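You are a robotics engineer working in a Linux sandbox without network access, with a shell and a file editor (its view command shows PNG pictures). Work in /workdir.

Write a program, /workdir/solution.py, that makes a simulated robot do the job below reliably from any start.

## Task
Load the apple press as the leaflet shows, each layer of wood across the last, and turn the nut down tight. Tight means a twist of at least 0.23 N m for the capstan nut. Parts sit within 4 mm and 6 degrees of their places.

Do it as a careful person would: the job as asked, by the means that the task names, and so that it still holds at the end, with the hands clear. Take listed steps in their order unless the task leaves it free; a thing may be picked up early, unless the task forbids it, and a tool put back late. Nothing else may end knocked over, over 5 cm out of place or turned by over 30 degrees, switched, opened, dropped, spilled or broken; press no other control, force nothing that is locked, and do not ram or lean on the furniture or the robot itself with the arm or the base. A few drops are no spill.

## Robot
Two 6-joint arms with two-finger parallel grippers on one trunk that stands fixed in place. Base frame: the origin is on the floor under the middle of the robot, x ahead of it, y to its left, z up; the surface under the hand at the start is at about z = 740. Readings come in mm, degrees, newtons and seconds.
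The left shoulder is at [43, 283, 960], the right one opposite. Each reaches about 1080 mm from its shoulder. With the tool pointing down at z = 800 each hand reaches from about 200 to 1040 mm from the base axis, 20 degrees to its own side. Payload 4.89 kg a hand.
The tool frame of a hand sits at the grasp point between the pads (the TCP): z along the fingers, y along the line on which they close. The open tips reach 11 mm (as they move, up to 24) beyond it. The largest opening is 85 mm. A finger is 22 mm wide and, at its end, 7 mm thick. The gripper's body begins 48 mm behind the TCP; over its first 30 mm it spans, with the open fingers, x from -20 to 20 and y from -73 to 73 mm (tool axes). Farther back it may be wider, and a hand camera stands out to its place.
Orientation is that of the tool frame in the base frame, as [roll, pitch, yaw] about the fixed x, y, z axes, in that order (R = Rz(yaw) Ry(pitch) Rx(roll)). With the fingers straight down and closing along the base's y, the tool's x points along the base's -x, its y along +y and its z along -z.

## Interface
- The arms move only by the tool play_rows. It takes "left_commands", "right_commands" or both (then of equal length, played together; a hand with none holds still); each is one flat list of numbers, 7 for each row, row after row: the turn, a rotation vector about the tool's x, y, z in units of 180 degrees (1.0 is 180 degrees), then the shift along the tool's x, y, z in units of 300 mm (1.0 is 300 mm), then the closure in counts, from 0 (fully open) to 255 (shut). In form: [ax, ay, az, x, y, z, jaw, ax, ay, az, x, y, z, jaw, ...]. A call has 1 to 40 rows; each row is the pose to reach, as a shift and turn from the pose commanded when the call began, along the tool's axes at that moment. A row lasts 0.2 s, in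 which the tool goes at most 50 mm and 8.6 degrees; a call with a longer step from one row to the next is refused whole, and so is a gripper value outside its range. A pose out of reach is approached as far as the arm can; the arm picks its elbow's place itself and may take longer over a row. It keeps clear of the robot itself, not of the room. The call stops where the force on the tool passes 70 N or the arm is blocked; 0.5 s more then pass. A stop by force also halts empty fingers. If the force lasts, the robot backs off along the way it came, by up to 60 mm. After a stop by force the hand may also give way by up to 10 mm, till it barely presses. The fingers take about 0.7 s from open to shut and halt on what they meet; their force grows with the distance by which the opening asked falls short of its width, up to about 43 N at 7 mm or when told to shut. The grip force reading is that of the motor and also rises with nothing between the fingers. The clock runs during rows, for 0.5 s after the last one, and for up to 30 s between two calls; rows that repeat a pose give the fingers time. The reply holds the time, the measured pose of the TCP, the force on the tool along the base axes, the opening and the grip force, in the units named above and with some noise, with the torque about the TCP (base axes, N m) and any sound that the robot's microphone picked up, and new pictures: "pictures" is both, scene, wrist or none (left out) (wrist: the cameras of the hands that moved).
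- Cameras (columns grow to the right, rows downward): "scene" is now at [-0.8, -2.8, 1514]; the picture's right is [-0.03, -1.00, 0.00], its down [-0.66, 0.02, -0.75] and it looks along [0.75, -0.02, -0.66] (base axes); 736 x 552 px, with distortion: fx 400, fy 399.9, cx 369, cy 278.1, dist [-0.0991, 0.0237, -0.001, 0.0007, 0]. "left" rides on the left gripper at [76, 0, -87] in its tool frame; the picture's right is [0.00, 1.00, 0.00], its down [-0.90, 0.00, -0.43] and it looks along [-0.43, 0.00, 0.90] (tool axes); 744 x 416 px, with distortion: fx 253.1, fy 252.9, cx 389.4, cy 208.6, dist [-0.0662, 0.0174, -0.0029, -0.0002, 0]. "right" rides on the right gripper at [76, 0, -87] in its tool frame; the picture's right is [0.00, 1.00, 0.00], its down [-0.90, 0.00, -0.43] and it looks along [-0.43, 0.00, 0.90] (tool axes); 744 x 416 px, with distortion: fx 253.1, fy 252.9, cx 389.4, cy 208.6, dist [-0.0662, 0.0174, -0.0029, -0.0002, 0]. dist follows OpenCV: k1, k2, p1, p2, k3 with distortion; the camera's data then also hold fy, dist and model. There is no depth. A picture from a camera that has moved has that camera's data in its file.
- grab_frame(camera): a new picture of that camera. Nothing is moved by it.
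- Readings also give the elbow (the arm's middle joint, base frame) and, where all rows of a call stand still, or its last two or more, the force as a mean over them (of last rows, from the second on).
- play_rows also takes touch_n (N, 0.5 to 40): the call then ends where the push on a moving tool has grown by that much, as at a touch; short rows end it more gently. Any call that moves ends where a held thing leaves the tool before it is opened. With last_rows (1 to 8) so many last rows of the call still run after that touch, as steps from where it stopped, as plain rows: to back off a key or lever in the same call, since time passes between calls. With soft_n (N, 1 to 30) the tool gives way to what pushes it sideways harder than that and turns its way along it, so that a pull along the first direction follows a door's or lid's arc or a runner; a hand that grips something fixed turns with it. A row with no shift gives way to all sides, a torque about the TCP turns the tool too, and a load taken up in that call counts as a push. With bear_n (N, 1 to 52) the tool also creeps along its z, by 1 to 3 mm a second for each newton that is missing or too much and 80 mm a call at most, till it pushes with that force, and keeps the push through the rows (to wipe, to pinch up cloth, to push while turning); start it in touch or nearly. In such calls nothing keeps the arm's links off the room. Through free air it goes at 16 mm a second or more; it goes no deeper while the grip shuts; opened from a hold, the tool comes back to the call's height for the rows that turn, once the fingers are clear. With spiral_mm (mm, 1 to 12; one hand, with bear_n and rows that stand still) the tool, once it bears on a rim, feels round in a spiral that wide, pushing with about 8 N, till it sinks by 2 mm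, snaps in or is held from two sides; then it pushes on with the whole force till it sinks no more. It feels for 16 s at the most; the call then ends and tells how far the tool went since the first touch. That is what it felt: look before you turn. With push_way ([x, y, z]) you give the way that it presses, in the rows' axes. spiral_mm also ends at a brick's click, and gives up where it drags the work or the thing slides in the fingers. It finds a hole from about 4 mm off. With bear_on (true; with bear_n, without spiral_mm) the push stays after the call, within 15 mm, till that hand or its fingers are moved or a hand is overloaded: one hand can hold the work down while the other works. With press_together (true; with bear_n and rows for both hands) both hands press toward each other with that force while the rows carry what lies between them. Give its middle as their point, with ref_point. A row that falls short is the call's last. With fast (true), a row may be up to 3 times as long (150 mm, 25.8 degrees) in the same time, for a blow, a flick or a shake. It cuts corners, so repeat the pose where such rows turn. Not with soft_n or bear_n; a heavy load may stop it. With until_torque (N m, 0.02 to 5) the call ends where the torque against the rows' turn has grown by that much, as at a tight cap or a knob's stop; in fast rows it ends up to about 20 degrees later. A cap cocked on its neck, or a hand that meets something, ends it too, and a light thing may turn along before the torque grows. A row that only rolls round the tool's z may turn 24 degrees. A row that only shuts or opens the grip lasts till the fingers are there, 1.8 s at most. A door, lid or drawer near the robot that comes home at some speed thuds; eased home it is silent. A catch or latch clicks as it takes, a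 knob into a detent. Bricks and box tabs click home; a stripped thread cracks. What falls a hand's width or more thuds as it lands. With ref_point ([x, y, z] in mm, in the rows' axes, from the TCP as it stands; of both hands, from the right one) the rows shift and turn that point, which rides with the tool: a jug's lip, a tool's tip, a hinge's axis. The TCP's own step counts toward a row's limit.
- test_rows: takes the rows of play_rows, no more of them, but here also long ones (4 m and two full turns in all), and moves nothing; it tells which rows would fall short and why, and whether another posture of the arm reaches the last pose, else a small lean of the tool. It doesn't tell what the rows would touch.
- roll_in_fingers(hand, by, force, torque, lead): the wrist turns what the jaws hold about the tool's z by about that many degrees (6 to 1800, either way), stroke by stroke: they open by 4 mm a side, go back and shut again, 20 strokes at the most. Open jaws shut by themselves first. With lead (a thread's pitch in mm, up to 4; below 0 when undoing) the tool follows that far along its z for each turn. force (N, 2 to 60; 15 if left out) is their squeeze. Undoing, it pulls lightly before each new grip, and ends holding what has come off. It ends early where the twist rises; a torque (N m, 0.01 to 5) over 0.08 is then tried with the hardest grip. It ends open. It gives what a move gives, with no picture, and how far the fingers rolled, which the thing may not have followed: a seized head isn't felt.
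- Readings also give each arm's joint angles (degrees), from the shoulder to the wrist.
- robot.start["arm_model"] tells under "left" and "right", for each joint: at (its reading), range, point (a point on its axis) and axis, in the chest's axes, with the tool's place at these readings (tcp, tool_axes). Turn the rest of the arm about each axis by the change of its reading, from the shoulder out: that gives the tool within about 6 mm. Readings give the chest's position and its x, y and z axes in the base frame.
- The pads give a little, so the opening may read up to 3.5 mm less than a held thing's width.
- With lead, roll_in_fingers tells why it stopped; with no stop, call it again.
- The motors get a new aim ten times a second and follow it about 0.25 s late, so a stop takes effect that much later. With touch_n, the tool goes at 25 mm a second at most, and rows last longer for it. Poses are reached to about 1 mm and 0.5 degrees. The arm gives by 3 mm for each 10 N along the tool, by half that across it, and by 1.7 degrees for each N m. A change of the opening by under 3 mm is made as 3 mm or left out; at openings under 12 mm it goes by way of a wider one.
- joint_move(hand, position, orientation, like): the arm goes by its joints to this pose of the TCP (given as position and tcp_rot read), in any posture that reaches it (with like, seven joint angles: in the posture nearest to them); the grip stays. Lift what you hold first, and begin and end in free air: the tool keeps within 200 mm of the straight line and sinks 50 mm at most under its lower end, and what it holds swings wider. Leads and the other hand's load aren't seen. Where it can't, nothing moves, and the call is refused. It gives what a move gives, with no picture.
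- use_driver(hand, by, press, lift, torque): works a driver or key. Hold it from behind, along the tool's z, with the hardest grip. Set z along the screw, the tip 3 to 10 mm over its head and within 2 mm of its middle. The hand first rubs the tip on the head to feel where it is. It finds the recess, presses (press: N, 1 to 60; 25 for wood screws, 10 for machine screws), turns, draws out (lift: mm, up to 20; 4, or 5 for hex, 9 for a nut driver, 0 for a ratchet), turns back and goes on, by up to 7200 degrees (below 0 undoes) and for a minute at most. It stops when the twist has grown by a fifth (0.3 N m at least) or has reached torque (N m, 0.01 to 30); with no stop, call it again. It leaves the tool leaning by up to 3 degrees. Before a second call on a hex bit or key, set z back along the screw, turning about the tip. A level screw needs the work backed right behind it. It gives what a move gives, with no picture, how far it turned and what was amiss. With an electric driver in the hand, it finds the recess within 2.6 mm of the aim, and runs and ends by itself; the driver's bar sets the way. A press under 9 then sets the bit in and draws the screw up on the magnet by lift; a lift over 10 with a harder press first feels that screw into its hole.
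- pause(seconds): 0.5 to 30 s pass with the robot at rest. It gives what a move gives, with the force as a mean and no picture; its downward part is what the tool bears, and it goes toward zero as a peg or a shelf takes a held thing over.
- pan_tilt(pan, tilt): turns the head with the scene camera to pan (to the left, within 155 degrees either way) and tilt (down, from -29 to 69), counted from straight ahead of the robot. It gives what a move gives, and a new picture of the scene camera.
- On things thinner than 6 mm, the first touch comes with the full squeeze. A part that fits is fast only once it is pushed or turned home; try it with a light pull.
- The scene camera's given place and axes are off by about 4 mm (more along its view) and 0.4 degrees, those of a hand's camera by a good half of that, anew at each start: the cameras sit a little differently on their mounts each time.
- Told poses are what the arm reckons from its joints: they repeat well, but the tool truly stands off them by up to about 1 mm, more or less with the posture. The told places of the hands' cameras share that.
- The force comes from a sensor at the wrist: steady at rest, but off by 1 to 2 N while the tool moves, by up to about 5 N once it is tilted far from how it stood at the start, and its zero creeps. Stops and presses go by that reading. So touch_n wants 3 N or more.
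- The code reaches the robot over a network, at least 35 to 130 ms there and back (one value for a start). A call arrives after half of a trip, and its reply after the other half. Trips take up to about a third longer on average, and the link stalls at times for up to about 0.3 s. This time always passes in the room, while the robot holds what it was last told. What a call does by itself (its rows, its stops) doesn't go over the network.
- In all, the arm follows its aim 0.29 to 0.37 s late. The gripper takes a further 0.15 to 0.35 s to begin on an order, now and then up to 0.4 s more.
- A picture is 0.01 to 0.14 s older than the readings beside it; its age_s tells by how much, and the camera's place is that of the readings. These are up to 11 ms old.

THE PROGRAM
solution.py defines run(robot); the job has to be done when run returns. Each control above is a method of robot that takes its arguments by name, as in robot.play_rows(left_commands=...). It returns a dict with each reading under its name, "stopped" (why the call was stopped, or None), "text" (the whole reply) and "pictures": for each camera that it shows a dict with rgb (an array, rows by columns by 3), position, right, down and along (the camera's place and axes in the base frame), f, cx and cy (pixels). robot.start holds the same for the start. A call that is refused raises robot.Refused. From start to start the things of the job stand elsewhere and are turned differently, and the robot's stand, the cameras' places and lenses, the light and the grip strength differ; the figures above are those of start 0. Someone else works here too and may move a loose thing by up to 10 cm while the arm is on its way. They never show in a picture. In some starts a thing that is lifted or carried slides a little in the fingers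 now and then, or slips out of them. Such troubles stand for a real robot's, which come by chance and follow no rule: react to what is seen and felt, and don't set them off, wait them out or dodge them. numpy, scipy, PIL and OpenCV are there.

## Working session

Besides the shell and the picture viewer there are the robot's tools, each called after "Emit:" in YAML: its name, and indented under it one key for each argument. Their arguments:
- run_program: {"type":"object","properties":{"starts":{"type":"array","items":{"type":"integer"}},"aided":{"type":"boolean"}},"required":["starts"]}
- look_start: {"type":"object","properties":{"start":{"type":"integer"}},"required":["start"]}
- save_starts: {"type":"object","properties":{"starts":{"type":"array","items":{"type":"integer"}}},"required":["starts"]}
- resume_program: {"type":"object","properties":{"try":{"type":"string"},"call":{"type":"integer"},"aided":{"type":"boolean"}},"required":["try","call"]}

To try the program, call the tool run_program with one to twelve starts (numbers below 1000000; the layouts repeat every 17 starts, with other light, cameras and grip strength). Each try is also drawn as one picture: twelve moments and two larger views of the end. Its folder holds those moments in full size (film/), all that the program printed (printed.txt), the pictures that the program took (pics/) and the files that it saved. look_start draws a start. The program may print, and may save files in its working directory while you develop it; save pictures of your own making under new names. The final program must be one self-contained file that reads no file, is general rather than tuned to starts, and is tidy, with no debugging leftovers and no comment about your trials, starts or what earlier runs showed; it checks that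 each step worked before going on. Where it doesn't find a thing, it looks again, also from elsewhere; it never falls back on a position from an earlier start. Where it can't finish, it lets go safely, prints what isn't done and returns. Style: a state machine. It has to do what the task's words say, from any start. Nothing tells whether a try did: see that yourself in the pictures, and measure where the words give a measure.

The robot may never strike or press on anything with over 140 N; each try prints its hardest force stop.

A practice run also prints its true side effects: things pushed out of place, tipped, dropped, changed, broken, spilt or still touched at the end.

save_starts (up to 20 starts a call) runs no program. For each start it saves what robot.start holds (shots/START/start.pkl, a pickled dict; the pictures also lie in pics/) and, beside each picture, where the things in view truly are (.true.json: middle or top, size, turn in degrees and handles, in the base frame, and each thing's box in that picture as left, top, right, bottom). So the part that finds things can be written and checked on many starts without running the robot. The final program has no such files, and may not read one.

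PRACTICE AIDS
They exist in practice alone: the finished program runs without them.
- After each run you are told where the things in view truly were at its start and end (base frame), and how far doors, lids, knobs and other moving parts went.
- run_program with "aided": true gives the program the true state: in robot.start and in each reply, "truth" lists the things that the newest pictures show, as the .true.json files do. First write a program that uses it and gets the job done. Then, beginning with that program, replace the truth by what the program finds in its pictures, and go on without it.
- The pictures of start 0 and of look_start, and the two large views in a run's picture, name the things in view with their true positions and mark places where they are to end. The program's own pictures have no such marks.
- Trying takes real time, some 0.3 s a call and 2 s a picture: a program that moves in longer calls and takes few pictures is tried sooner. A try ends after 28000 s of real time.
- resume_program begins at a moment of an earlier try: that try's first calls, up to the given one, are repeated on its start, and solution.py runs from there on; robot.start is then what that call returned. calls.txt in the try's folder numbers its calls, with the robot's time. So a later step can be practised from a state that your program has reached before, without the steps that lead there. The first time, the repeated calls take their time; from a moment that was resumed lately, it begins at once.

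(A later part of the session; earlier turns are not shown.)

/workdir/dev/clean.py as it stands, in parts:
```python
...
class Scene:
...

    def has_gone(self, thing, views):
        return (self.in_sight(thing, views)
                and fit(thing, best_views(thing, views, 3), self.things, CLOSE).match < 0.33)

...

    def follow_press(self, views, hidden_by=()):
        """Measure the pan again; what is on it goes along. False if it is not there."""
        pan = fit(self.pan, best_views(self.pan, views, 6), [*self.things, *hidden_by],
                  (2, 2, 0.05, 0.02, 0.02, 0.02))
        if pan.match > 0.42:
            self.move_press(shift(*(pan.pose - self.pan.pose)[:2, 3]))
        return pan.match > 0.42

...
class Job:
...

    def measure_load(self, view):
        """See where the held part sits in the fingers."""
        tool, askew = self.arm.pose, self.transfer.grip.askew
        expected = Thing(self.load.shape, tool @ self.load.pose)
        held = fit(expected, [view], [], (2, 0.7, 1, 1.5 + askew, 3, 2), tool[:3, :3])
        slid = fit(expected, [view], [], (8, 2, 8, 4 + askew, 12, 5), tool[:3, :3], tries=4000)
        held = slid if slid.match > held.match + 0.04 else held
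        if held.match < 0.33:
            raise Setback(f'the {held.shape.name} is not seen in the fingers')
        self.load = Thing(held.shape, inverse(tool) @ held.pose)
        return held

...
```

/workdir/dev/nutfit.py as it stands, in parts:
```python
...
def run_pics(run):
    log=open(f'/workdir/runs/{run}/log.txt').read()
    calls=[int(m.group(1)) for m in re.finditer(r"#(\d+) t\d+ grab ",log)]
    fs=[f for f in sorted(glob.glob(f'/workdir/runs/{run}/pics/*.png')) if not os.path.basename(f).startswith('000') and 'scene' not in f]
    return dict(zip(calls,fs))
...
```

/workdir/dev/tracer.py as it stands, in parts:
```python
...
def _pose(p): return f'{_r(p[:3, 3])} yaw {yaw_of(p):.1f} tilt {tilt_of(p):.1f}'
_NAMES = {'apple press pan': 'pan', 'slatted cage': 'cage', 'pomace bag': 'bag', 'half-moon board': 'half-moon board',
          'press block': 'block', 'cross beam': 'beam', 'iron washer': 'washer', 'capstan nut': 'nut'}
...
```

View /workdir/w/a.png

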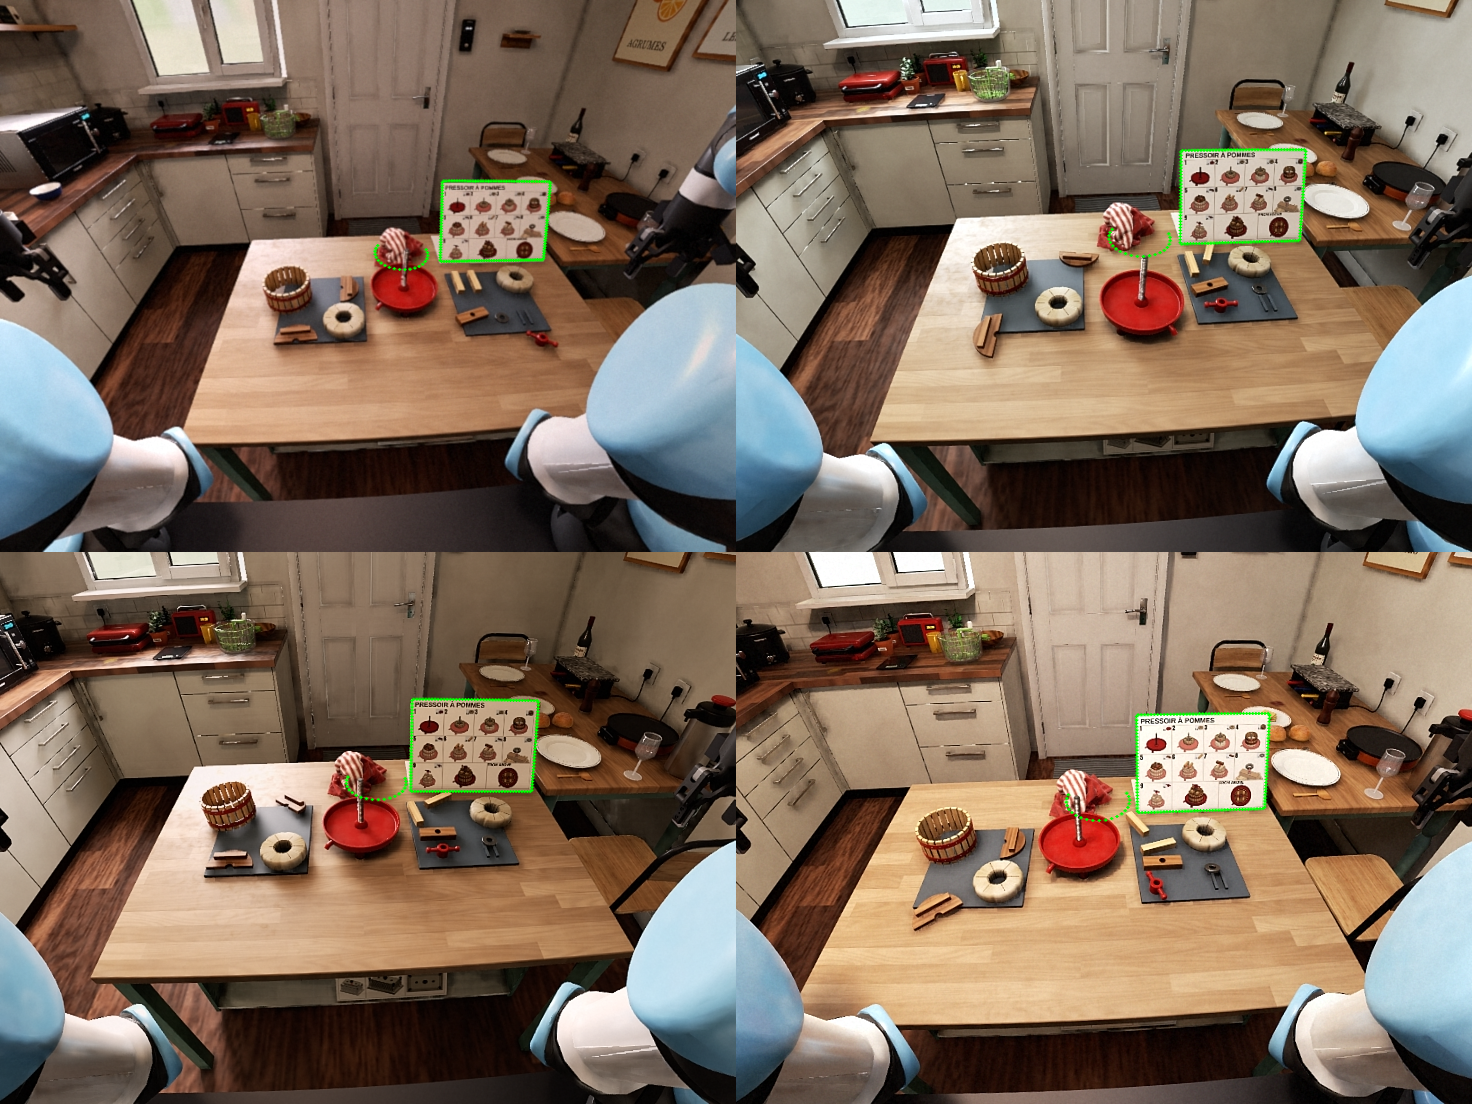

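```bash
cd /workdir && rm w/a.png; cat > dev/lg.py <<'EOF'
import sys,re
# lg.py RUN FROM TO [all]: compact log between calls
run,a,b=sys.argv[1],int(sys.argv[2]),int(sys.argv[3]); full=len(sys.argv)>4; n=0; last=None
for l in open(f'/workdir/runs/{run}/log.txt'):
    m=re.match(r'\s+#(\d+)',l)
    if m: n=int(m.group(1))
    if not a<=n<=b or 'grab' in l or 'has_gone' in l or l.startswith('   have'): continue
    if m and not full and 'stopped' not in l and 'heard' not in l: continue
    if 'fit[measure_load' in l and last and 'fit[measure_load' in last: last=None; continue
    last=l
    l=re.sub(r"\{'touch_n': ([\d.]+)\}",r'T\1',l); l=re.sub(r' at call| play|true |; the commanded pose is now the measured one|stopped in row \d+ \(\w+ hand\):','',l).replace(', ',',').replace('half-moon board','half').replace('measure_load','load').replace('follow_press','fp')
    print(l.strip()[:165])
EOF
python3 dev/lg.py 016_start27 115 186
```

```text
fit[fp] pan n1 m0.75 moved [1.8,-0.0,0.0] [744.0,31.5,740.0] yaw 0.0 tilt 0.0 | ERR [1.9,0.5,-0.0] dyaw 0.0 tilt 0
fit[check] cage n1 m0.92 moved [-0.6,0.3,-0.0] [743.8,32.5,779.9] yaw -8.3 tilt 0.1 | ERR [1.8,0.5,0.4] dyaw 0.0 tilt 0
fit[review_stack] bag n1 m0.52 moved [-0.2,0.6,-1.1] [742.5,32.0,811.6] yaw 158.0 tilt 1.2 | ERR [2.4,0.7,-0.9] dyaw 0.0 tilt 0
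== CHOOSE 115
plan half right cost 7.7 place 4 grip at [25.2,32.0,38.8] lean 22 askew 0 open 32
cpu 5 s
== APPROACH 115
fit[approach] half n1 m0.65 moved [1.0,-0.5,-1.8] [927.8,-331.0,747.5] yaw 179.4 tilt 6.7 | ERR [-0.1,0.3,-0.9] dyaw 0.4 tilt 8
== GRASP 117
== CARRY 122
fit[load] half n1 m0.62 moved [0.4,-1.5,-0.0] [661.2,-20.6,966.2] yaw -89.6 tilt 2.0 | ERR [-0.5,-0.9,-1.3] dyaw 0.4 tilt 1
fit[load] half n1 m0.70 moved [0.2,-0.1,-0.2] [744.0,31.4,967.6] yaw -90.5 tilt 0.6 | ERR [0.4,-1.8,-1.1] dyaw 0.5 tilt 0
fit[fp] pan n1 m0.65 moved [-1.4,-2.5,-0.0] [742.5,29.0,740.0] yaw 0.0 tilt 0.0 | ERR [0.5,-2.1,-0.0] dyaw 0.0 tilt 0
== LOWER 127
fit[load] half n1 m0.50 moved [0.3,2.3,0.3] [743.0,30.9,845.7] yaw -90.4 tilt 1.2 | ERR [0.6,0.9,-1.6] dyaw 0.6 tilt 1
#136 t276 3 T5.0 r [774.8,2.2,885.5] [179.4,24.7,-89.9] w15.9 F[0.5,-0.8,-0.2] T[0.05,0.02,0.02]   the force on the tool changed by as much as was asked; the command
fit[load] half n1 m0.51 moved [0.7,1.9,0.2] [743.4,30.4,847.1] yaw -89.5 tilt 1.1 | ERR [1.0,2.9,-1.2] dyaw 0.5 tilt 2
#140 t279 4 T5.0 r [774.5,0.9,886.4] [180.0,26.0,-90.5] w15.9 F[0.9,2.5,0.0] T[0.09,0.03,-0.06]   the force on the tool changed by as much as was asked; the commande
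fit[load] half n1 m0.48 moved [-0.0,0.4,-0.3] [743.8,31.0,848.2] yaw -90.6 tilt 0.7 | ERR [1.4,3.5,-1.0] dyaw 0.4 tilt 3
#144 t283 5 T5.0 r [774.9,1.1,890.1] [-179.8,25.9,-89.9] w15.9 F[0.5,0.0,-0.9] T[0.14,0.0,-0.03]   the force on the tool changed by as much as was asked; the command
fit[load] half n1 m0.55 moved [-0.4,-1.5,-1.1] [743.6,30.1,850.8] yaw -90.7 tilt 2.6 | ERR [0.2,2.1,-2.5] dyaw -0.7 tilt 3
** SETBACK the half does not go down
== RECOVER 146
== CARRY 147
fit[load] half n1 m0.67 moved [-0.3,-1.9,0.5] [743.5,26.6,968.3] yaw -89.8 tilt 1.3 | ERR [0.7,-0.3,-2.0] dyaw 0.2 tilt 1
fit[fp] pan n1 m0.63 moved [0.2,0.2,-0.0] [742.7,29.2,740.0] yaw 0.0 tilt 0.0 | ERR [0.7,-1.9,-0.0] dyaw 0.0 tilt 0
== LOWER 150
fit[load] half n1 m0.51 moved [0.4,2.1,0.3] [742.1,30.2,845.5] yaw -89.3 tilt 1.8 | ERR [0.8,1.9,-1.1] dyaw -0.3 tilt 0
#159 t305 3 T5.0 r [775.0,1.4,886.1] [-179.7,24.9,-89.9] w15.9 F[0.6,-0.5,-0.1] T[0.02,0.01,0.02]   the force on the tool changed by as much as was asked; the comman
fit[load] half n1 m0.51 moved [0.2,1.4,0.0] [744.2,30.5,847.0] yaw -90.0 tilt 0.5 | ERR [0.7,3.6,-1.0] dyaw 0.0 tilt 2
#163 t308 4 T5.0 r [774.9,1.1,888.6] [-179.6,25.5,-90.0] w15.9 F[0.5,2.6,-3.0] T[0.16,-0.12,-0.14]   the force on the tool changed by as much as was asked; the comma
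fit[load] half n1 m0.51 moved [-0.1,-1.1,-0.3] [743.9,30.1,850.0] yaw -90.6 tilt 2.1 | ERR [0.6,2.4,-1.5] dyaw 0.4 tilt 2
#168 t313 5 T5.0 r [774.3,2.5,886.3] [-178.5,23.3,-89.1] w15.9 F[1.7,3.0,-1.6] T[0.16,-0.08,-0.15]   the force on the tool changed by as much as was asked; the comma
fit[load] half n1 m0.50 moved [-0.1,0.2,-0.1] [743.8,29.8,845.9] yaw -89.9 tilt 1.1 | ERR [1.2,2.1,-2.0] dyaw 0.1 tilt 2
== RELEASE 169
== CHECK 172
fit[fp] pan n1 m0.74 moved [1.0,-0.2,-0.0] [743.7,29.0,740.0] yaw 0.0 tilt 0.0 | ERR [1.7,-2.1,-0.0] dyaw 0.0 tilt 0
fit[check] half n1 m0.76 moved [0.2,-4.2,-0.1] [744.8,25.7,846.0] yaw -90.5 tilt 0.4 | ERR [1.4,-1.6,-0.2] dyaw -0.5 tilt 0
fit[fp] pan n2 m0.61 moved [-0.8,0.5,-0.0] [742.9,29.4,740.0] yaw 0.0 tilt 0.0 | ERR [0.9,-1.6,-0.0] dyaw 0.0 tilt 0
fit[check] half n2 m0.67 moved [0.6,-3.9,-3.4] [744.8,26.5,842.3] yaw -90.3 tilt 0.8 | ERR [1.1,-0.8,-3.4] dyaw -0.3 tilt 0
fit[review_stack] bag n2 m0.59 moved [-0.1,-0.8,-1.1] [742.0,28.3,811.6] yaw 157.0 tilt 2.0 | ERR [1.4,-2.8,-0.9] dyaw 0.0 tilt 0
fit[review_stack] cage n2 m0.71 moved [0.9,-0.5,-1.2] [743.9,30.5,778.8] yaw -8.5 tilt 1.0 | ERR [0.6,-1.2,-0.7] dyaw 0.0 tilt 0
== CHOOSE 176
plan half left cost 16.8 place 4 grip at [-25.2,32.0,38.8] lean 22 askew 0 open 24
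cpu 4 s
== APPROACH 176
fit[approach] half n1 m0.73 moved [-2.8,2.4,2.5] [741.6,28.7,845.6] yaw -90.4 tilt 1.2 | ERR [-1.7,1.6,-1.1] dyaw -0.4 tilt 0
** SETBACK the half is not where it was
== RECOVER 179
== SEARCH 179
fit[fp] pan n3 m0.64 moved [-1.5,2.1,-0.0] [741.4,31.5,740.0] yaw 0.0 tilt 0.0 | ERR [-0.6,0.5,-0.0] dyaw 0.0 tilt 0
fit[find_parts] nut n2 m0.60 moved [-2.2,-1.6,2.8] [879.8,296.4,752.0] yaw 46.8 tilt 1.1 | ERR [-2.0,-0.9,2.0] dyaw -1.2 tilt 0
fit[find_parts] half n3 m0.71 moved [-0.6,1.5,0.7] [621.3,-187.5,749.9] yaw -39.5 tilt 0.9 | ERR [-1.7,0.0,-0.4] dyaw 0.5 tilt 0
fit[find_parts] beam n3 m0.70 moved [-1.9,-1.9,4.4] [793.3,278.4,750.5] yaw 88.8 tilt 0.3 | ERR [-0.8,0.4,0.5] dyaw -0.2 tilt 0
fit[find_parts] block n3 m0.75 moved [-0.2,0.8,2.5] [633.8,283.1,751.1] yaw 174.6 tilt 2.8 | ERR [-1.0,0.6,1.1] dyaw 0.6 tilt 0
fit[find_parts] block n3 m0.81 moved [-0.1,0.8,2.7] [713.1,200.1,750.6] yaw 3.3 tilt 2.0 | ERR [-0.8,0.7,0.6] dyaw 0.3 tilt 0
fit[find_parts] washer n2 m0.41 moved [-0.2,0.7,1.5] [830.6,448.0,747.4] yaw 0.0 tilt 1.7 | ERR [1.5,5.1,-2.1] dyaw 0.0 tilt 0
fit[find_parts] half n3 m0.68 moved [-0.7,-0.3,4.2] [742.6,28.3,846.4] yaw -90.5 tilt 0.8 | ERR [-1.1,1.0,0.8] dyaw -0.5 tilt 0
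fit[review_stack] cage n3 m0.68 moved [0.8,-1.0,0.2] [742.0,31.4,780.1] yaw -8.4 tilt 0.0 | ERR [-1.0,0.4,0.6] dyaw 0.0 tilt 0
** SETBACK a washer is not found
== RECOVER 185
== SURVEY 185
```

```bash
cd /workdir && grep -n "SETBACK" runs/016_start27/log.txt | cut -c1-80; grep -E "^== (CHOOSE|SCREW)" runs/016_start27/log.txt | tr '\n' ' ' | sed 's/== //g; s/ at call//g'; echo; python3 dev/lg.py 016_start27 325 425 | grep -v find_parts | grep -v review
```

```text
135:** SETBACK stopped in row 2 (right hand): the force on the tool passed its l
288:** SETBACK the half-moon board does not go down
349:** SETBACK the half-moon board is not where it was
367:** SETBACK a washer is not found
670:** SETBACK no way is found to take the washer
760:** SETBACK the washer does not go down
CHOOSE 30 CHOOSE 53 CHOOSE 83 CHOOSE 91 CHOOSE 115 CHOOSE 176 CHOOSE 215 CHOOSE 237 CHOOSE 261 CHOOSE 285 CHOOSE 308 CHOOSE 331 CHOOSE 333 CHOOSE 341 CHOOSE 388 CHOOSE 409 SCREW 409 SCREW 419 SCREW 429 SCREW 439 SCREW 450 SCREW 460 SCREW 471 SCREW 481 SCREW 491 
fit[load] beam n1 m0.60 moved [-0.2,0.0,-0.3] [741.0,31.8,893.6] yaw 92.8 tilt 0.1 | ERR [-1.0,0.8,-0.4] dyaw -0.2 tilt 0
== RELEASE 326
== CHECK 329
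fit[fp] pan n1 m0.76 moved [-0.9,0.2,-0.0] [740.4,31.7,740.0] yaw 2.8 tilt 0.0 | ERR [-1.7,0.7,-0.0] dyaw 0.0 tilt 0
fit[check] beam n1 m0.61 moved [0.3,-0.0,0.1] [740.5,31.9,894.1] yaw 93.0 tilt 0.3 | ERR [-1.5,0.9,0.1] dyaw -0.0 tilt 0
== CHOOSE 331
plan washer left cost 12.6 place 8 grip at [-0.2,0.3,26.1] lean 7 askew 0 open 56
== APPROACH 331
fit[approach] washer n1 m0.70 moved [-1.7,-0.3,-0.6] [826.9,444.2,747.5] yaw -0.0 tilt 1.3 | ERR [-2.0,1.2,-2.0] dyaw 0.0 tilt 0
== CHOOSE 333
** SETBACK no way is found to take the washer
== RECOVER 333
== SEARCH 333
fit[fp] pan n3 m0.68 moved [0.8,-1.6,-0.0] [741.1,30.1,740.0] yaw 2.8 tilt 0.0 | ERR [-0.9,-1.0,-0.0] dyaw 0.0 tilt 0
mounts [[-1.35,-0.27,-2.51,0.06,0.11,-0.16,0.17,0.05,0.74],[1.07,1.51,-3.69,0.06,0.08,-0.06,-0.47,-0.1,-0.9]]
== CHOOSE 341
plan washer left cost 6.0 place 8 grip at [-0.0,0.0,24.9] lean 0 askew 0 open 56
== APPROACH 341
fit[approach] washer n1 m0.77 moved [1.4,-1.0,-1.6] [828.8,442.3,749.2] yaw -0.0 tilt 2.4 | ERR [-0.1,-0.8,-0.3] dyaw 0.0 tilt 0
== GRASP 343
== CARRY 350
fit[load] washer n1 m0.54 moved [-0.5,1.4,-0.2] [695.2,57.9,967.6] yaw 152.1 tilt 2.3 | ERR [-0.8,1.7,-0.9] dyaw 0.0 tilt 2
fit[load] washer n1 m0.57 moved [-0.2,-0.0,-0.1] [740.2,30.0,967.8] yaw 153.3 tilt 0.2 | ERR [-0.8,4.0,-4.7] dyaw 0.0 tilt 4
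fit[fp] pan n1 m0.65 moved [-0.7,2.0,-0.0] [740.5,32.0,740.0] yaw 2.8 tilt 0.0 | ERR [-1.6,1.0,-0.0] dyaw 0.0 tilt 0
== LOWER 355
#359 t671 3 T5.0 l [741.4,31.6,948.4] [-179.2,-6.0,-87.4] w41.3 F[-0.9,3.4,-1.1] T[0.01,-0.14,0.01]   the force on the tool changed by as much as was asked; the comm
fit[load] washer n1 m0.51 moved [-0.2,0.0,1.4] [740.8,33.7,922.7] yaw 152.8 tilt 5.3 | ERR [-1.2,3.4,-3.8] dyaw 0.0 tilt 5
#363 t674 2 T5.0 l [740.9,32.8,948.6] [-178.9,-11.2,-86.7] w41.3 F[-1.0,3.1,-1.5] T[0.0,-0.21,0.01]   the force on the tool changed by as much as was asked; the comm
fit[load] washer n1 m0.54 moved [0.1,0.4,0.2] [740.6,32.9,923.0] yaw 153.5 tilt 1.5 | ERR [-1.4,2.8,-3.5] dyaw 0.0 tilt 2
#367 t678 2 T5.0 l [740.7,31.7,948.9] [-179.0,-12.5,-86.8] w40.0 F[1.2,2.9,-1.7] T[-0.05,-0.28,0.03]   the force on the tool changed by as much as was asked; the com
fit[load] washer n1 m0.52 moved [0.0,1.8,0.4] [740.4,33.0,923.7] yaw 153.4 tilt 0.6 | ERR [-0.6,3.0,-3.8] dyaw 0.0 tilt 3
#371 t681 2 T5.0 l [741.2,31.7,953.2] [-179.4,-13.1,-86.5] w40.0 F[0.3,3.0,-1.0] T[-0.09,-0.25,0.03]   the force on the tool changed by as much as was asked; the com
fit[load] washer n1 m0.58 moved [-0.3,0.0,0.2] [740.4,32.7,928.1] yaw 153.6 tilt 1.3 | ERR [-1.5,2.8,-3.4] dyaw 0.0 tilt 3
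** SETBACK the washer does not go down
== RECOVER 373
== CARRY 374
fit[load] washer n1 m0.57 moved [0.2,0.2,-0.3] [740.5,32.4,967.2] yaw 153.6 tilt 1.8 | ERR [-1.5,3.3,-3.3] dyaw 0.0 tilt 3
fit[fp] pan n1 m0.70 moved [0.2,0.3,-0.0] [740.7,32.3,740.0] yaw 2.8 tilt 0.0 | ERR [-1.3,1.3,-0.0] dyaw 0.0 tilt 0
== LOWER 377
fit[load] washer n1 m0.59 moved [-0.1,-0.4,-0.1] [740.9,32.2,912.1] yaw 153.5 tilt 1.3 | ERR [-1.2,2.2,-3.4] dyaw 0.0 tilt 4
== RELEASE 383
== CHECK 386
fit[fp] pan n1 m0.76 moved [-0.2,-0.7,-0.0] [740.5,31.6,740.0] yaw 2.8 tilt 0.0 | ERR [-1.6,0.6,-0.0] dyaw 0.0 tilt 0
fit[check] washer n1 m0.74 moved [-0.4,-0.3,-0.3] [740.3,31.2,913.6] yaw 153.5 tilt 0.0 | ERR [-1.7,1.2,0.1] dyaw 0.0 tilt 0
== CHOOSE 388
plan nut left cost 3.7 place 9 grip at [-0.0,0.0,28.7] lean 0 askew 0 open 47
== APPROACH 388
fit[approach] nut n1 m0.60 moved [-0.3,0.2,1.0] [881.0,297.5,751.9] yaw 47.7 tilt 2.5 | ERR [-1.4,0.0,1.9] dyaw -0.3 tilt 0
fit[approach] nut n4 m0.57 moved [0.3,0.2,-0.8] [881.4,297.6,751.1] yaw 48.1 tilt 2.5 | ERR [-1.1,0.3,1.1] dyaw 0.1 tilt 0
== GRASP 390
== CARRY 395
fit[load] nut n1 m0.51 moved [-1.3,-1.1,-0.2] [672.6,68.9,967.2] yaw -127.6 tilt 1.4 | ERR [-0.8,-0.3,1.2] dyaw -0.6 tilt 3
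fit[load] nut n1 m0.54 moved [0.2,-0.2,-0.2] [739.9,31.2,967.7] yaw -127.6 tilt 0.3 | ERR [-1.2,-0.8,0.7] dyaw -0.6 tilt 2
fit[fp] pan n1 m0.67 moved [1.2,-1.8,-0.0] [741.7,29.8,740.0] yaw 2.8 tilt 0.0 | ERR [-0.3,-1.3,-0.0] dyaw 0.0 tilt 0
== LOWER 401
#404 t730 5 T5.0 l [742.7,31.3,961.4] [-179.2,1.4,53.0] w30.5 F[-0.6,0.0,-1.9] T[-0.07,-0.09,0.0]   the force on the tool changed by as much as was asked; the comman
fit[load] nut n1 m0.53 moved [-0.1,0.4,0.1] [741.2,30.0,933.5] yaw -127.2 tilt 1.3 | ERR [-0.7,-0.7,0.5] dyaw -0.2 tilt 0
== RELEASE 405
== CHECK 407
fit[fp] pan n1 m0.80 moved [-0.5,0.1,-0.0] [741.2,29.9,740.0] yaw 2.8 tilt 0.0 | ERR [-0.8,-1.1,-0.0] dyaw 0.0 tilt 0
fit[check] nut n1 m0.64 moved [0.1,-0.2,0.0] [740.7,29.8,933.0] yaw -126.9 tilt 0.5 | ERR [-1.2,-1.1,0.0] dyaw 0.1 tilt 0
== CHOOSE 409
== SCREW 409
fit[grip_nut] nut n1 m0.49 moved [-0.2,0.6,1.2] [740.5,30.7,934.2] yaw -127.2 tilt 1.0 | ERR [-1.4,-0.5,1.2] dyaw -0.2 tilt 0
== SCREW 419
fit[grip_nut] nut n1 m0.46 moved [0.1,0.1,-0.7] [741.2,30.1,932.1] yaw -19.9 tilt 0.8 | ERR [-0.6,-0.9,1.1] dyaw -3.9 tilt 0
```

```bash
cd /workdir && python3 dev/lg.py 016_start33 255 427 | grep -v -E "find_parts|review|^cpu|mounts" | cut -c1-150 | head -75
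```

```text
fit[approach] beam n1 m0.58 moved [2.7,2.1,-0.5] [803.9,-79.2,889.9] yaw 174.9 tilt 0.4 | ERR [-169.2,202.8,142.9] dyaw 83.9 tilt 90
== GRASP 255
** SETBACK the beam is not between the fingers
== RECOVER 259
== SEARCH 262
fit[fp] pan n3 m0.64 moved [-0.8,0.0,0.0] [806.7,-79.5,740.0] yaw -0.1 tilt 0.0 | ERR [-2.3,-0.5,-0.0] dyaw 0.0 tilt 0
** SETBACK a beam is not found
== RECOVER 268
== SURVEY 268
** SETBACK a beam is not found
== RECOVER 297
== SURVEY 297
== CHOOSE 326
** SETBACK no way is found to take the beam
== RECOVER 326
== SURVEY 326
== CHOOSE 355
** SETBACK no way is found to take the beam
== RECOVER 355
== SURVEY 355
** SETBACK a beam is not found
== RECOVER 384
== SURVEY 384
== CHOOSE 413
plan beam right cost 8.7 place 7 grip at [14.9,-0.0,33.2] lean 12 askew 0 open 50
== APPROACH 413
fit[approach] beam n1 m0.59 moved [3.1,-0.5,-0.2] [804.7,-78.8,891.3] yaw 174.4 tilt 3.0 | ERR [-168.4,203.7,144.3] dyaw 83.4 tilt 90
== GRASP 415
** SETBACK the beam is not between the fingers
== RECOVER 419
== FINISH 422
```

View /workdir/runs/016_start33/film.png

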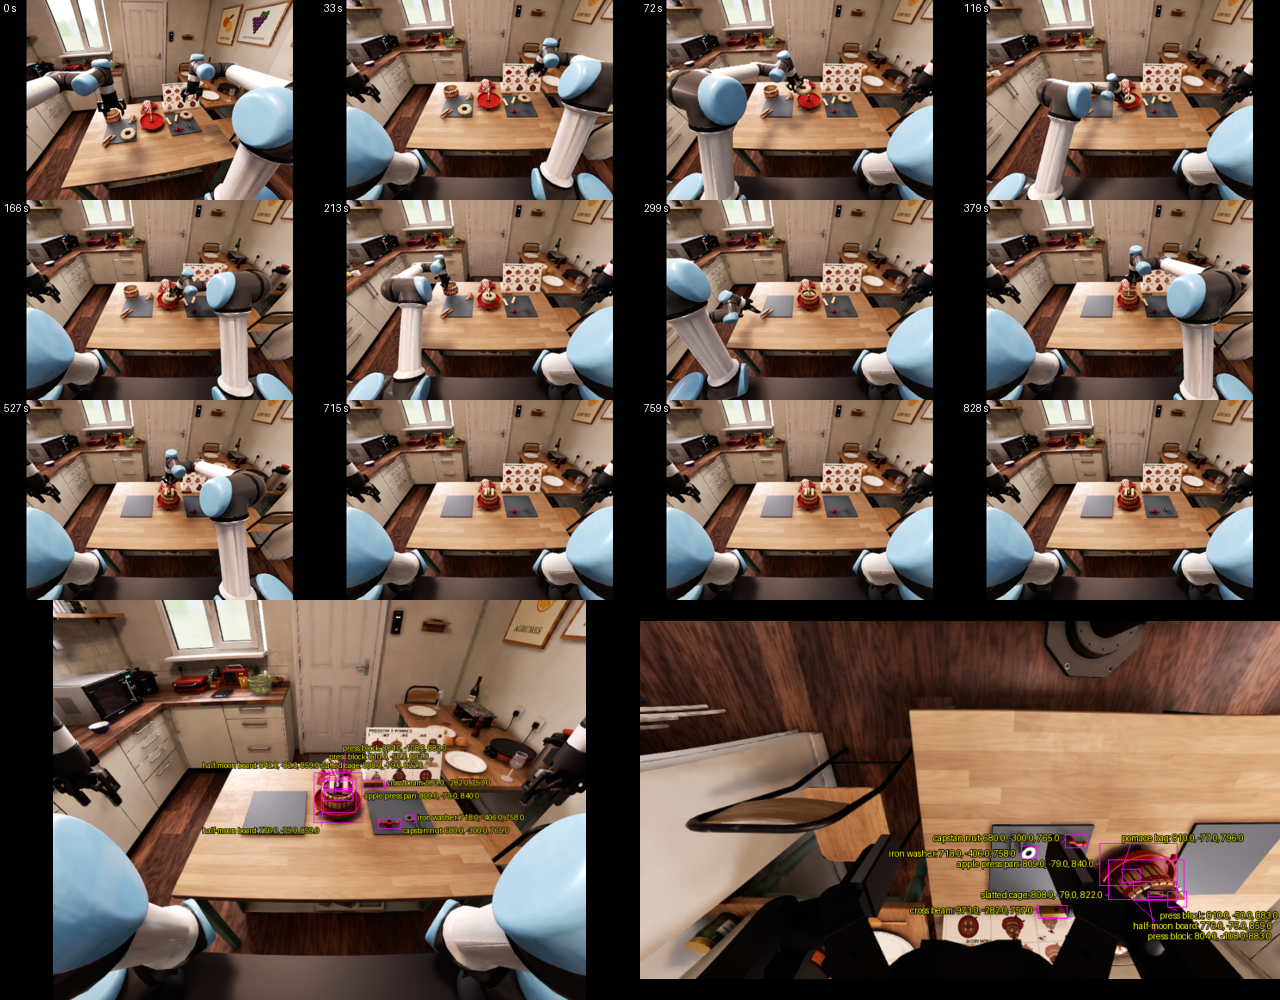

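```bash
cd /workdir && for r in 33 17 23; do n=$(grep "held thing left" runs/016_start$r/log.txt | head -1 | sed 's/ *#\([0-9]*\).*/\1/'); echo "--- $r $n"; python3 dev/lg.py 016_start$r $((n-7)) $((n+2)) all | grep -v -E "review|^cpu|mounts" | cut -c1-150;  python3 dev/lg.py 016_start$r $((n+3)) $((n+14)) | grep -E "plan|approach" | cut -c1-150; done
```

```text
--- 33 231
#224 t449 10  r [943.8,-337.9,853.8] [-174.9,-30.3,74.2] w85.1 F[-0.7,0.6,-1.4] T[0.02,-0.08,-0.06]
fit[approach] beam n1 m0.82 moved [-0.3,-1.0,-0.4] [943.6,-282.9,744.0] yaw 84.8 tilt 17.5 | ERR [-0.4,-2.1,-1.5] dyaw -0.2 tilt 18
fit[approach] beam n4 m0.78 moved [0.1,0.3,0.4] [943.7,-282.6,744.4] yaw 84.8 tilt 17.8 | ERR [-0.3,-1.8,-1.1] dyaw -0.2 tilt 18
== GRASP 225
#226 t451 2  r [946.7,-317.8,820.1] [-174.4,-30.2,73.9] w50.4 F[-0.8,1.2,-1.2] T[-0.07,-0.11,-0.06]
#227 t452 3  r [946.7,-317.8,820.1] [-174.4,-30.2,73.9] w50.4 F[-0.69,0.92,-1.3] T[-0.02,-0.14,-0.07]
#228 t455 10 T5.0 r [947.7,-295.4,780.4] [-174.5,-29.7,73.9] w50.4 F[-0.6,1.2,-1.1] T[-0.07,-0.05,-0.06]
#229 t457 3  r [947.9,-295.4,781.2] [-174.5,-29.7,74.0] w36.0 F[0.03,0.89,0.01] T[-0.01,-0.06,-0.02]
#230 t459 9 T15 r [947.8,-294.6,820.8] [-174.5,-29.7,73.9] w36.0 F[-0.8,0.8,-1.8] T[0.0,-0.1,-0.07]
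== CARRY 230
#231 t462 17  r [936.5,-285.6,960.9] [-175.4,-29.8,74.8] w0.0 F[-0.3,0.7,-1.1] T[0.01,-0.01,-0.02] !! heard: thud /  the held thing left the tool
** SETBACK  the held thing left the tool
== RECOVER 231
#232 t463 3  r [936.6,-285.7,960.8] [-175.4,-29.8,74.8] w6.1 F[-0.52,0.64,-1.29] T[0.02,-0.01,0.0]
#233 t466 7  r [934.6,-302.1,988.3] [-175.4,-29.8,74.8] w6.1 F[-0.6,0.8,-2.0] T[0.03,-0.07,-0.04]
== SEARCH 233
plan beam left cost 10.5 place 7 grip at [-8.8,-0.0,33.8] lean 22 askew 0 open 50
fit[approach] beam n1 m0.14 moved [-1.5,-0.7,0.1] [858.6,226.3,746.2] yaw 81.0 tilt 1.8 | ERR [-114.7,508.4,-0.8] dyaw -10.0 tilt 90
--- 17 271
#264 t534 2  r [700.0,-351.5,820.7] [179.1,-2.8,-164.9] w56.0 F[-0.1,-1.3,0.3] T[0.17,-0.02,-0.01]
#265 t535 3  r [700.1,-351.5,820.8] [179.1,-2.8,-164.9] w56.4 F[-0.02,-1.09,0.07] T[0.12,-0.01,-0.01]
#266 t538 10 T5.0 r [699.4,-351.8,775.2] [179.2,-2.4,-164.9] w56.0 F[0.0,-0.5,-0.6] T[0.05,0.02,0.01]
#267 t540 6 T4 r [697.2,-352.5,770.0] [179.3,-2.3,-165.0] w56.4 F[-0.6,-0.3,1.7] T[0.05,0.03,-0.01]
#268 t541 2  r [697.4,-352.6,773.2] [179.2,-2.8,-165.0] w56.4 F[-0.1,-0.8,-0.8] T[0.08,0.01,-0.02]
#269 t542 3  r [697.5,-352.6,773.3] [179.2,-2.8,-165.0] w40.0 F[-0.02,-0.63,-0.79] T[0.03,0.01,-0.01]
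#270 t545 7 T15 r [697.5,-352.5,807.2] [179.2,-2.8,-165.0] w40.0 F[0.2,-0.4,-1.1] T[0.03,0.04,-0.02]
== CARRY 270
#271 t546 20  r [697.1,-352.5,888.4] [179.2,-2.7,-165.0] w0.0 F[-0.1,-0.3,-0.5] T[0.03,-0.01,0.01] !!  the held thing left the tool
** SETBACK  the held thing left the tool
== RECOVER 271
#272 t548 3  r [697.0,-352.4,888.1] [179.2,-2.8,-165.0] w6.0 F[-0.05,-0.45,-0.44] T[0.08,0.0,-0.02]
#273 t550 7  r [698.8,-352.4,920.6] [179.2,-2.8,-165.0] w6.0 F[-0.2,-0.6,-0.5] T[0.06,-0.03,-0.03]
== SEARCH 273
plan washer right cost 5.5 place 8 grip at [-0.0,-0.0,24.9] lean 0 askew 0 open 56
fit[approach] washer n1 m0.79 moved [0.5,0.5,-1.6] [696.2,-352.1,749.8] yaw 0.0 tilt 1.4 | ERR [0.2,2.0,0.3] dyaw 0.0 tilt 0
--- 23 230
#223 t436 17  r [848.4,-272.1,867.4] [177.0,11.9,-178.0] w85.3 F[-0.5,0.6,0.4] T[-0.11,-0.07,-0.01]
fit[approach] block n1 m0.83 moved [0.8,0.9,-1.2] [899.3,-262.2,749.8] yaw 2.6 tilt 1.4 | ERR [0.4,-0.5,-0.2] dyaw 0.6 tilt 0
== GRASP 224
#225 t438 2  r [858.6,-265.8,830.0] [178.7,11.6,-177.6] w38.0 F[-1.0,0.0,0.5] T[-0.04,-0.14,0.0]
#226 t440 3  r [858.6,-265.8,829.9] [178.7,11.6,-177.6] w38.0 F[-1.16,-0.03,0.61] T[-0.04,-0.15,-0.01]
#227 t442 10 T5.0 r [866.9,-262.8,785.9] [178.7,11.5,-177.6] w38.0 F[-1.3,1.2,0.2] T[-0.19,-0.18,-0.03]
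#228 t444 3  r [866.9,-262.8,785.9] [178.7,11.6,-178.1] w22.1 F[-1.21,0.85,0.49] T[-0.18,-0.18,-0.02]
#229 t446 8 T15 r [867.3,-263.0,820.6] [178.7,11.5,-178.1] w22.1 F[-0.1,0.3,-0.7] T[-0.06,-0.03,-0.01]
== CARRY 229
#230 t448 13  r [859.6,-252.1,908.5] [178.7,11.5,-178.1] w0.0 F[-0.7,-0.4,0.7] T[0.03,-0.1,-0.01] !!  the held thing left the tool
** SETBACK  the held thing left the tool
== RECOVER 230
#231 t449 3  r [859.4,-251.9,908.7] [178.7,11.5,-178.1] w6.0 F[-0.66,1.42,0.24] T[-0.24,-0.12,-0.05]
#232 t452 7  r [853.0,-252.8,939.8] [178.7,11.6,-178.1] w6.0 F[-0.4,0.7,0.3] T[-0.14,-0.07,-0.04]
== SEARCH 232
plan block right cost 6.2 place 5 grip at [-41.0,0.0,35.0] lean 12 askew 0 open 38
fit[approach] block n1 m0.83 moved [0.4,0.9,-1.5] [898.1,-263.0,751.2] yaw 2.2 tilt 3.2 | ERR [-0.8,-0.4,1.2] dyaw 0.2 tilt 0
```

```bash
cd /workdir && python3 dev/lg.py 016_start17 60 112 | grep -v -E "^cpu|mounts|^==" | cut -c1-140; echo; n=$(grep -B3 "not between" runs/016_start17/log.txt | grep "#" | tail -1 | sed 's/ *#\([0-9]*\).*/\1/'); python3 dev/lg.py 016_start17 $((n-6)) $((n+1)) all | cut -c1-150;  python3 dev/lg.py 016_start17 $((n+2)) $((n+18)) | grep -E "plan|block"| cut -c1-150
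```

```text
fit[fp] pan n1 m0.73 moved [0.0,0.7,0.0] [729.1,-39.5,740.0] yaw -0.0 tilt 0.0 | ERR [0.1,0.5,-0.0] dyaw 0.0 tilt 0
fit[check] bag n1 m0.67 moved [0.1,1.2,-0.4] [729.1,-38.4,779.6] yaw -32.9 tilt 0.2 | ERR [0.2,1.6,0.1] dyaw 0.0 tilt 0
plan bag right cost 7.8 place 1 grip at [-46.0,12.3,34.5] lean 18 askew 0 open 60
fit[approach] bag n1 m0.61 moved [-1.2,-0.2,-0.6] [803.7,-389.3,748.6] yaw 30.0 tilt 1.0 | ERR [-1.0,0.8,-0.9] dyaw 0.0 tilt 0
fit[approach] bag n4 m0.60 moved [0.9,0.0,-0.4] [804.7,-389.2,748.1] yaw 30.2 tilt 0.5 | ERR [-0.2,0.9,-1.4] dyaw 0.0 tilt 0
fit[load] bag n1 m0.61 moved [-0.8,-1.1,0.4] [641.0,-90.3,960.3] yaw 86.8 tilt 0.6 | ERR [-0.1,1.9,-1.2] dyaw 0.0 tilt 0
fit[load] bag n1 m0.61 moved [0.3,-0.2,-0.2] [727.4,-46.4,960.6] yaw 86.8 tilt 1.3 | ERR [-0.9,1.8,-1.9] dyaw 0.0 tilt 0
fit[fp] pan n1 m0.72 moved [-0.7,-0.3,-0.0] [728.5,-39.8,740.0] yaw -0.0 tilt 0.0 | ERR [-0.5,0.2,-0.0] dyaw 0.0 tilt 0
fit[load] bag n1 m0.60 moved [-0.1,-0.1,0.3] [725.6,-46.3,811.6] yaw 86.0 tilt 0.6 | ERR [-0.4,1.9,-1.9] dyaw 0.0 tilt 0
fit[fp] pan n1 m0.73 moved [-1.0,-0.6,-0.0] [727.5,-40.4,740.0] yaw -0.0 tilt 0.0 | ERR [-1.5,-0.4,-0.0] dyaw 0.0 tilt 0
fit[check] bag n1 m0.62 moved [0.3,0.2,-0.3] [724.8,-46.6,812.6] yaw 86.1 tilt 0.4 | ERR [-1.1,1.3,0.1] dyaw 0.0 tilt 0
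fit[fp] pan n1 m0.73 moved [-0.0,-0.0,-0.0] [727.5,-40.4,740.0] yaw -0.0 tilt 0.0 | ERR [-1.6,-0.4,-0.0] dyaw 0.0 tilt 0
fit[check] bag n1 m0.61 moved [-0.5,-2.2,-0.6] [726.7,-42.5,812.4] yaw 85.4 tilt 0.6 | ERR [-1.1,1.5,-0.1] dyaw 0.0 tilt 0
fit[fp] pan n1 m0.73 moved [-0.1,0.1,-0.0] [727.4,-40.3,740.0] yaw -0.0 tilt 0.0 | ERR [-1.7,-0.3,-0.0] dyaw 0.0 tilt 0
fit[check] bag n1 m0.61 moved [-0.5,-2.1,-0.6] [726.6,-42.4,812.4] yaw 85.4 tilt 0.5 | ERR [-1.3,1.6,-0.1] dyaw 0.0 tilt 0
plan cage left cost 4.0 place 2 grip at [-69.1,-20.3,93.5] lean 0 askew 0 open 28
fit[approach] cage n1 m0.69 moved [1.0,-1.3,-0.5] [824.7,385.6,747.7] yaw 7.9 tilt 5.7 | ERR [0.8,0.3,0.0] dyaw 0.0 tilt 6
fit[load] cage n1 m0.49 moved [-0.5,0.2,-1.3] [627.7,18.2,968.4] yaw -110.8 tilt 1.8 | ERR [-0.3,-0.9,2.9] dyaw 0.0 tilt 1

fit[fp] pan n1 m0.70 moved [-1.0,-0.8,-0.0] [727.7,-40.4,740.0] yaw -0.0 tilt 0.0 | ERR [-1.3,-0.4,-0.0] dyaw 0.0 tilt 0
fit[check] block n1 m0.88 moved [-1.2,0.5,-0.1] [728.4,-10.1,871.8] yaw -3.7 tilt 0.1 | ERR [-1.6,0.9,-0.2] dyaw 0.3 tilt 0
fit[review_stack] cage n1 m0.89 moved [-0.2,0.1,-0.6] [727.4,-39.7,779.3] yaw -109.9 tilt 0.1 | ERR [-1.6,1.3,-0.2] dyaw 0.0 tilt 0
fit[review_stack] half n1 m0.68 moved [-0.8,0.8,0.0] [728.0,-38.5,846.2] yaw -95.2 tilt 0.5 | ERR [-1.6,0.7,-0.0] dyaw -0.2 tilt 0
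fit[review_stack] half n1 m0.69 moved [-0.1,0.9,-0.3] [726.5,-37.9,845.5] yaw 86.4 tilt 0.8 | ERR [-1.7,1.2,-0.2] dyaw 0.4 tilt 0
== CHOOSE 196
plan block right cost 6.6 place 5 grip at [-32.0,0.0,35.0] lean 12 askew 0 open 38
== APPROACH 196
#197 t410 14  r [760.2,-205.2,869.0] [-177.7,12.1,-179.5] w85.2 F[0.1,0.4,0.3] T[-0.04,0.04,0.0]
fit[approach] block n1 m0.85 moved [0.3,-0.6,-0.6] [810.1,-209.6,748.9] yaw 0.1 tilt 1.9 | ERR [0.2,0.7,-1.1] dyaw 0.1 tilt 0
fit[approach] block n4 m0.73 moved [-0.4,0.4,0.8] [809.7,-209.2,749.7] yaw 0.2 tilt 1.5 | ERR [-0.3,1.1,-0.4] dyaw 0.2 tilt 0
== GRASP 198
#199 t412 2  r [768.6,-207.3,828.6] [-178.4,11.6,-179.4] w38.0 F[0.0,0.1,0.1] T[-0.03,0.03,0.02]
#200 t413 3  r [768.6,-207.4,828.6] [-178.4,11.6,-179.4] w38.0 F[0.18,0.23,0.14] T[-0.05,0.07,0.0]
#201 t416 9 T5.0 r [778.5,-208.5,785.7] [-178.4,11.6,-179.4] w38.0 F[0.2,0.3,0.7] T[-0.04,0.07,0.01]
#202 t418 3  r [778.4,-208.5,785.7] [-178.4,11.6,-179.4] w0.0 F[0.1,0.34,0.67] T[-0.06,0.04,-0.01]
** SETBACK the block is not between the fingers
== RECOVER 202
#203 t420 3  r [778.4,-208.5,785.7] [-178.4,11.6,-179.4] w6.0 F[0.09,0.33,0.64] T[-0.04,0.06,-0.01]
fit[find_parts] block n3 m0.12 moved [-0.6,7.6,6.9] [808.7,-202.6,756.6] yaw 0.8 tilt 7.5 | ERR [6.1,71.8,6.5] dyaw -5.2 tilt 0
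fit[review_stack] block n3 m0.64 moved [0.9,-0.2,-1.7] [729.4,-8.1,870.2] yaw -4.0 tilt 0.6 | ERR [-0.7,3.0,-1.8] dyaw 0.0 tilt 0
plan block right cost 6.1 place 5 grip at [-41.0,0.0,35.0] lean 12 askew 0 open 38
fit[approach] block n1 m0.83 moved [0.5,-1.6,-1.4] [802.4,-271.5,750.1] yaw 6.3 tilt 0.8 | ERR [-0.4,1.5,0.1] dyaw 0.3 tilt 0
```

```bash
cd /workdir && python3 dev/lg.py 016_start23 66 135 | grep -v -E "^cpu|mounts|^==|find_parts" | cut -c1-140; grep "find_parts. beam" runs/016_start23/log.txt | head -2 | cut -c1-150; echo; for n in $(grep -B3 "met something" runs/016_start23/log.txt | grep "#" | grep touch_n | sed 's/ *#\([0-9]*\).*/\1/'); do python3 dev/lg.py 016_start23 $((n-2)) $((n)) all | cut -c1-150; done
```

```text
fit[fp] pan n1 m0.75 moved [0.1,0.1,-0.0] [856.0,-30.9,740.0] yaw -0.0 tilt 0.1 | ERR [1.0,-0.8,-0.0] dyaw 0.0 tilt 0
fit[check] bag n1 m0.60 moved [-0.8,1.2,-0.2] [855.0,-29.7,779.8] yaw -94.3 tilt 0.4 | ERR [1.1,-0.7,0.3] dyaw 0.0 tilt 0
plan bag right cost 7.8 place 1 grip at [-46.0,-12.3,34.5] lean 18 askew 0 open 60
fit[approach] bag n1 m0.62 moved [-0.2,-1.1,-0.4] [899.1,-383.9,748.9] yaw 32.1 tilt 0.4 | ERR [1.2,-1.8,-0.6] dyaw 0.0 tilt 0
fit[approach] bag n4 m0.65 moved [0.3,0.5,-0.2] [899.4,-383.4,748.7] yaw 32.1 tilt 0.6 | ERR [1.5,-1.2,-0.8] dyaw 0.0 tilt 0
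fit[load] bag n1 m0.66 moved [-0.6,-1.6,-0.0] [765.7,-77.1,960.6] yaw 25.4 tilt 0.6 | ERR [1.5,-1.0,-0.9] dyaw 0.0 tilt 1
fit[load] bag n1 m0.69 moved [-0.2,-0.0,-0.1] [851.1,-36.0,960.9] yaw 25.0 tilt 1.3 | ERR [1.7,-1.9,-1.6] dyaw 0.0 tilt 1
fit[fp] pan n1 m0.69 moved [-0.7,-1.6,-0.0] [855.3,-32.5,740.0] yaw -0.0 tilt 0.1 | ERR [0.3,-2.4,-0.0] dyaw 0.0 tilt 0
fit[load] bag n1 m0.66 moved [0.3,-0.1,0.2] [850.6,-37.4,812.2] yaw 25.0 tilt 0.8 | ERR [1.4,-1.3,-1.3] dyaw 0.0 tilt 1
fit[fp] pan n1 m0.76 moved [-0.6,-0.2,-0.0] [854.7,-32.7,740.0] yaw -0.0 tilt 0.1 | ERR [-0.3,-2.6,-0.0] dyaw 0.0 tilt 0
fit[check] bag n1 m0.59 moved [-1.2,-0.4,-0.4] [848.7,-38.2,812.5] yaw 25.1 tilt 0.8 | ERR [-0.2,-2.1,0.0] dyaw 0.0 tilt 0
fit[fp] pan n1 m0.75 moved [0.2,-0.1,-0.0] [854.9,-32.8,740.0] yaw -0.0 tilt 0.1 | ERR [-0.1,-2.7,-0.0] dyaw 0.0 tilt 0
fit[check] bag n1 m0.60 moved [-2.3,-1.6,-0.3] [852.4,-34.6,812.7] yaw 25.7 tilt 0.6 | ERR [0.5,-2.5,0.2] dyaw 0.0 tilt 0
fit[fp] pan n1 m0.76 moved [-0.2,0.2,-0.0] [854.7,-32.6,740.0] yaw -0.0 tilt 0.1 | ERR [-0.2,-2.5,-0.0] dyaw 0.0 tilt 0
fit[check] bag n1 m0.59 moved [-2.0,-1.6,-0.3] [852.5,-34.3,812.7] yaw 25.6 tilt 0.5 | ERR [-0.3,-2.2,0.2] dyaw 0.0 tilt 0
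plan cage left cost 7.7 place 2 grip at [-29.9,65.5,93.5] lean 0 askew 0 open 28
fit[approach] cage n1 m0.70 moved [0.4,-0.5,-0.0] [869.3,361.0,749.9] yaw 4.5 tilt 0.1 | ERR [1.4,-1.0,0.4] dyaw 0.0 tilt 0
fit[approach] cage n4 m0.63 moved [-0.3,0.3,0.1] [869.2,361.4,750.1] yaw 4.5 tilt 0.1 | ERR [1.1,-0.7,0.6] dyaw 0.0 tilt 0
fit[load] cage n1 m0.71 moved [-0.2,0.4,-2.9] [749.5,26.0,965.1] yaw 36.5 tilt 2.1 | ERR [1.0,-0.6,-0.4] dyaw 0.0 tilt 2
fit[load] cage n1 m0.68 moved [0.0,-0.1,-0.1] [853.6,-32.2,967.9] yaw 36.6 tilt 0.2 | ERR [1.6,-0.1,-0.6] dyaw 0.0 tilt 0
fit[fp] pan n1 m0.64 moved [1.0,1.4,-0.0] [855.8,-31.2,740.0] yaw -0.0 tilt 0.1 | ERR [0.8,-1.1,-0.0] dyaw 0.0 tilt 0
fit[load] cage n1 m0.60 moved [-0.4,0.1,-0.1] [856.0,-31.1,779.8] yaw 37.1 tilt 0.2 | ERR [1.1,-0.9,-0.7] dyaw 0.0 tilt 0
fit[fp] pan n1 m0.74 moved [0.0,0.2,0.0] [855.8,-31.0,740.0] yaw -0.0 tilt 0.1 | ERR [0.8,-0.9,-0.0] dyaw 0.0 tilt 0
fit[check] cage n1 m0.86 moved [-0.7,-0.2,-0.0] [854.9,-31.3,780.0] yaw 37.0 tilt 0.7 | ERR [1.3,-1.0,0.5] dyaw 0.0 tilt 0
fit[review_stack] bag n1 m0.57 moved [-1.2,-0.8,0.7] [852.3,-33.5,813.4] yaw 25.4 tilt 0.8 | ERR [-0.5,-1.4,0.9] dyaw 0.0 tilt 0
** SETBACK a part has left its place
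    fit[find_parts] beam n3 m0.55 moved [-0.3, 0.9, 2.0] [771.3, -245.0, 751.4] yaw 89.4 tilt 5.5 | ERR [1.4, 0.1, 1.4] dyaw 0.4 true tilt 0
    fit[find_parts] beam n3 m0.74 moved [-0.6, 0.3, 3.6] [768.7, -246.3, 753.1] yaw 88.6 tilt 2.3 | ERR [0.0, -1.4, 3.1] dyaw -0.4 true tilt 0

fit[grip_nut] nut n1 m0.41 moved [1.0,-0.1,-3.1] [853.2,-29.8,929.6] yaw 122.6 tilt 0.8 | ERR [-1.7,0.0,-1.4] dyaw -21.4 tilt 0
#424 t800 2  r [853.0,-40.2,992.1] [179.9,11.9,-85.4] w46.8 F[-0.5,0.4,0.5] T[-0.06,-0.08,-0.01]
#425 t802 7 T5.0 r [853.6,-37.5,976.2] [179.9,11.9,-85.3] w47.3 F[-0.1,0.6,0.8] T[-0.09,-0.02,-0.01] !!  the force on the tool changed by as much as w
** SETBACK the fingers met something on the way to the nut
== RECOVER 425
fit[grip_nut] nut n1 m0.41 moved [0.5,0.4,2.0] [853.7,-32.2,931.6] yaw 122.1 tilt 0.3 | ERR [-1.3,-2.3,0.6] dyaw -18.9 tilt 0
#438 t826 2  r [853.8,-44.4,994.6] [180.0,11.9,-85.6] w47.3 F[-0.6,0.2,1.6] T[-0.07,-0.09,-0.01]
#439 t828 7 T5.0 r [854.0,-39.7,976.3] [-180.0,11.9,-86.1] w47.3 F[-0.7,0.3,0.9] T[-0.04,-0.1,-0.03] !!  the force on the tool changed by as much as w
** SETBACK the fingers met something on the way to the nut
== RECOVER 439
```

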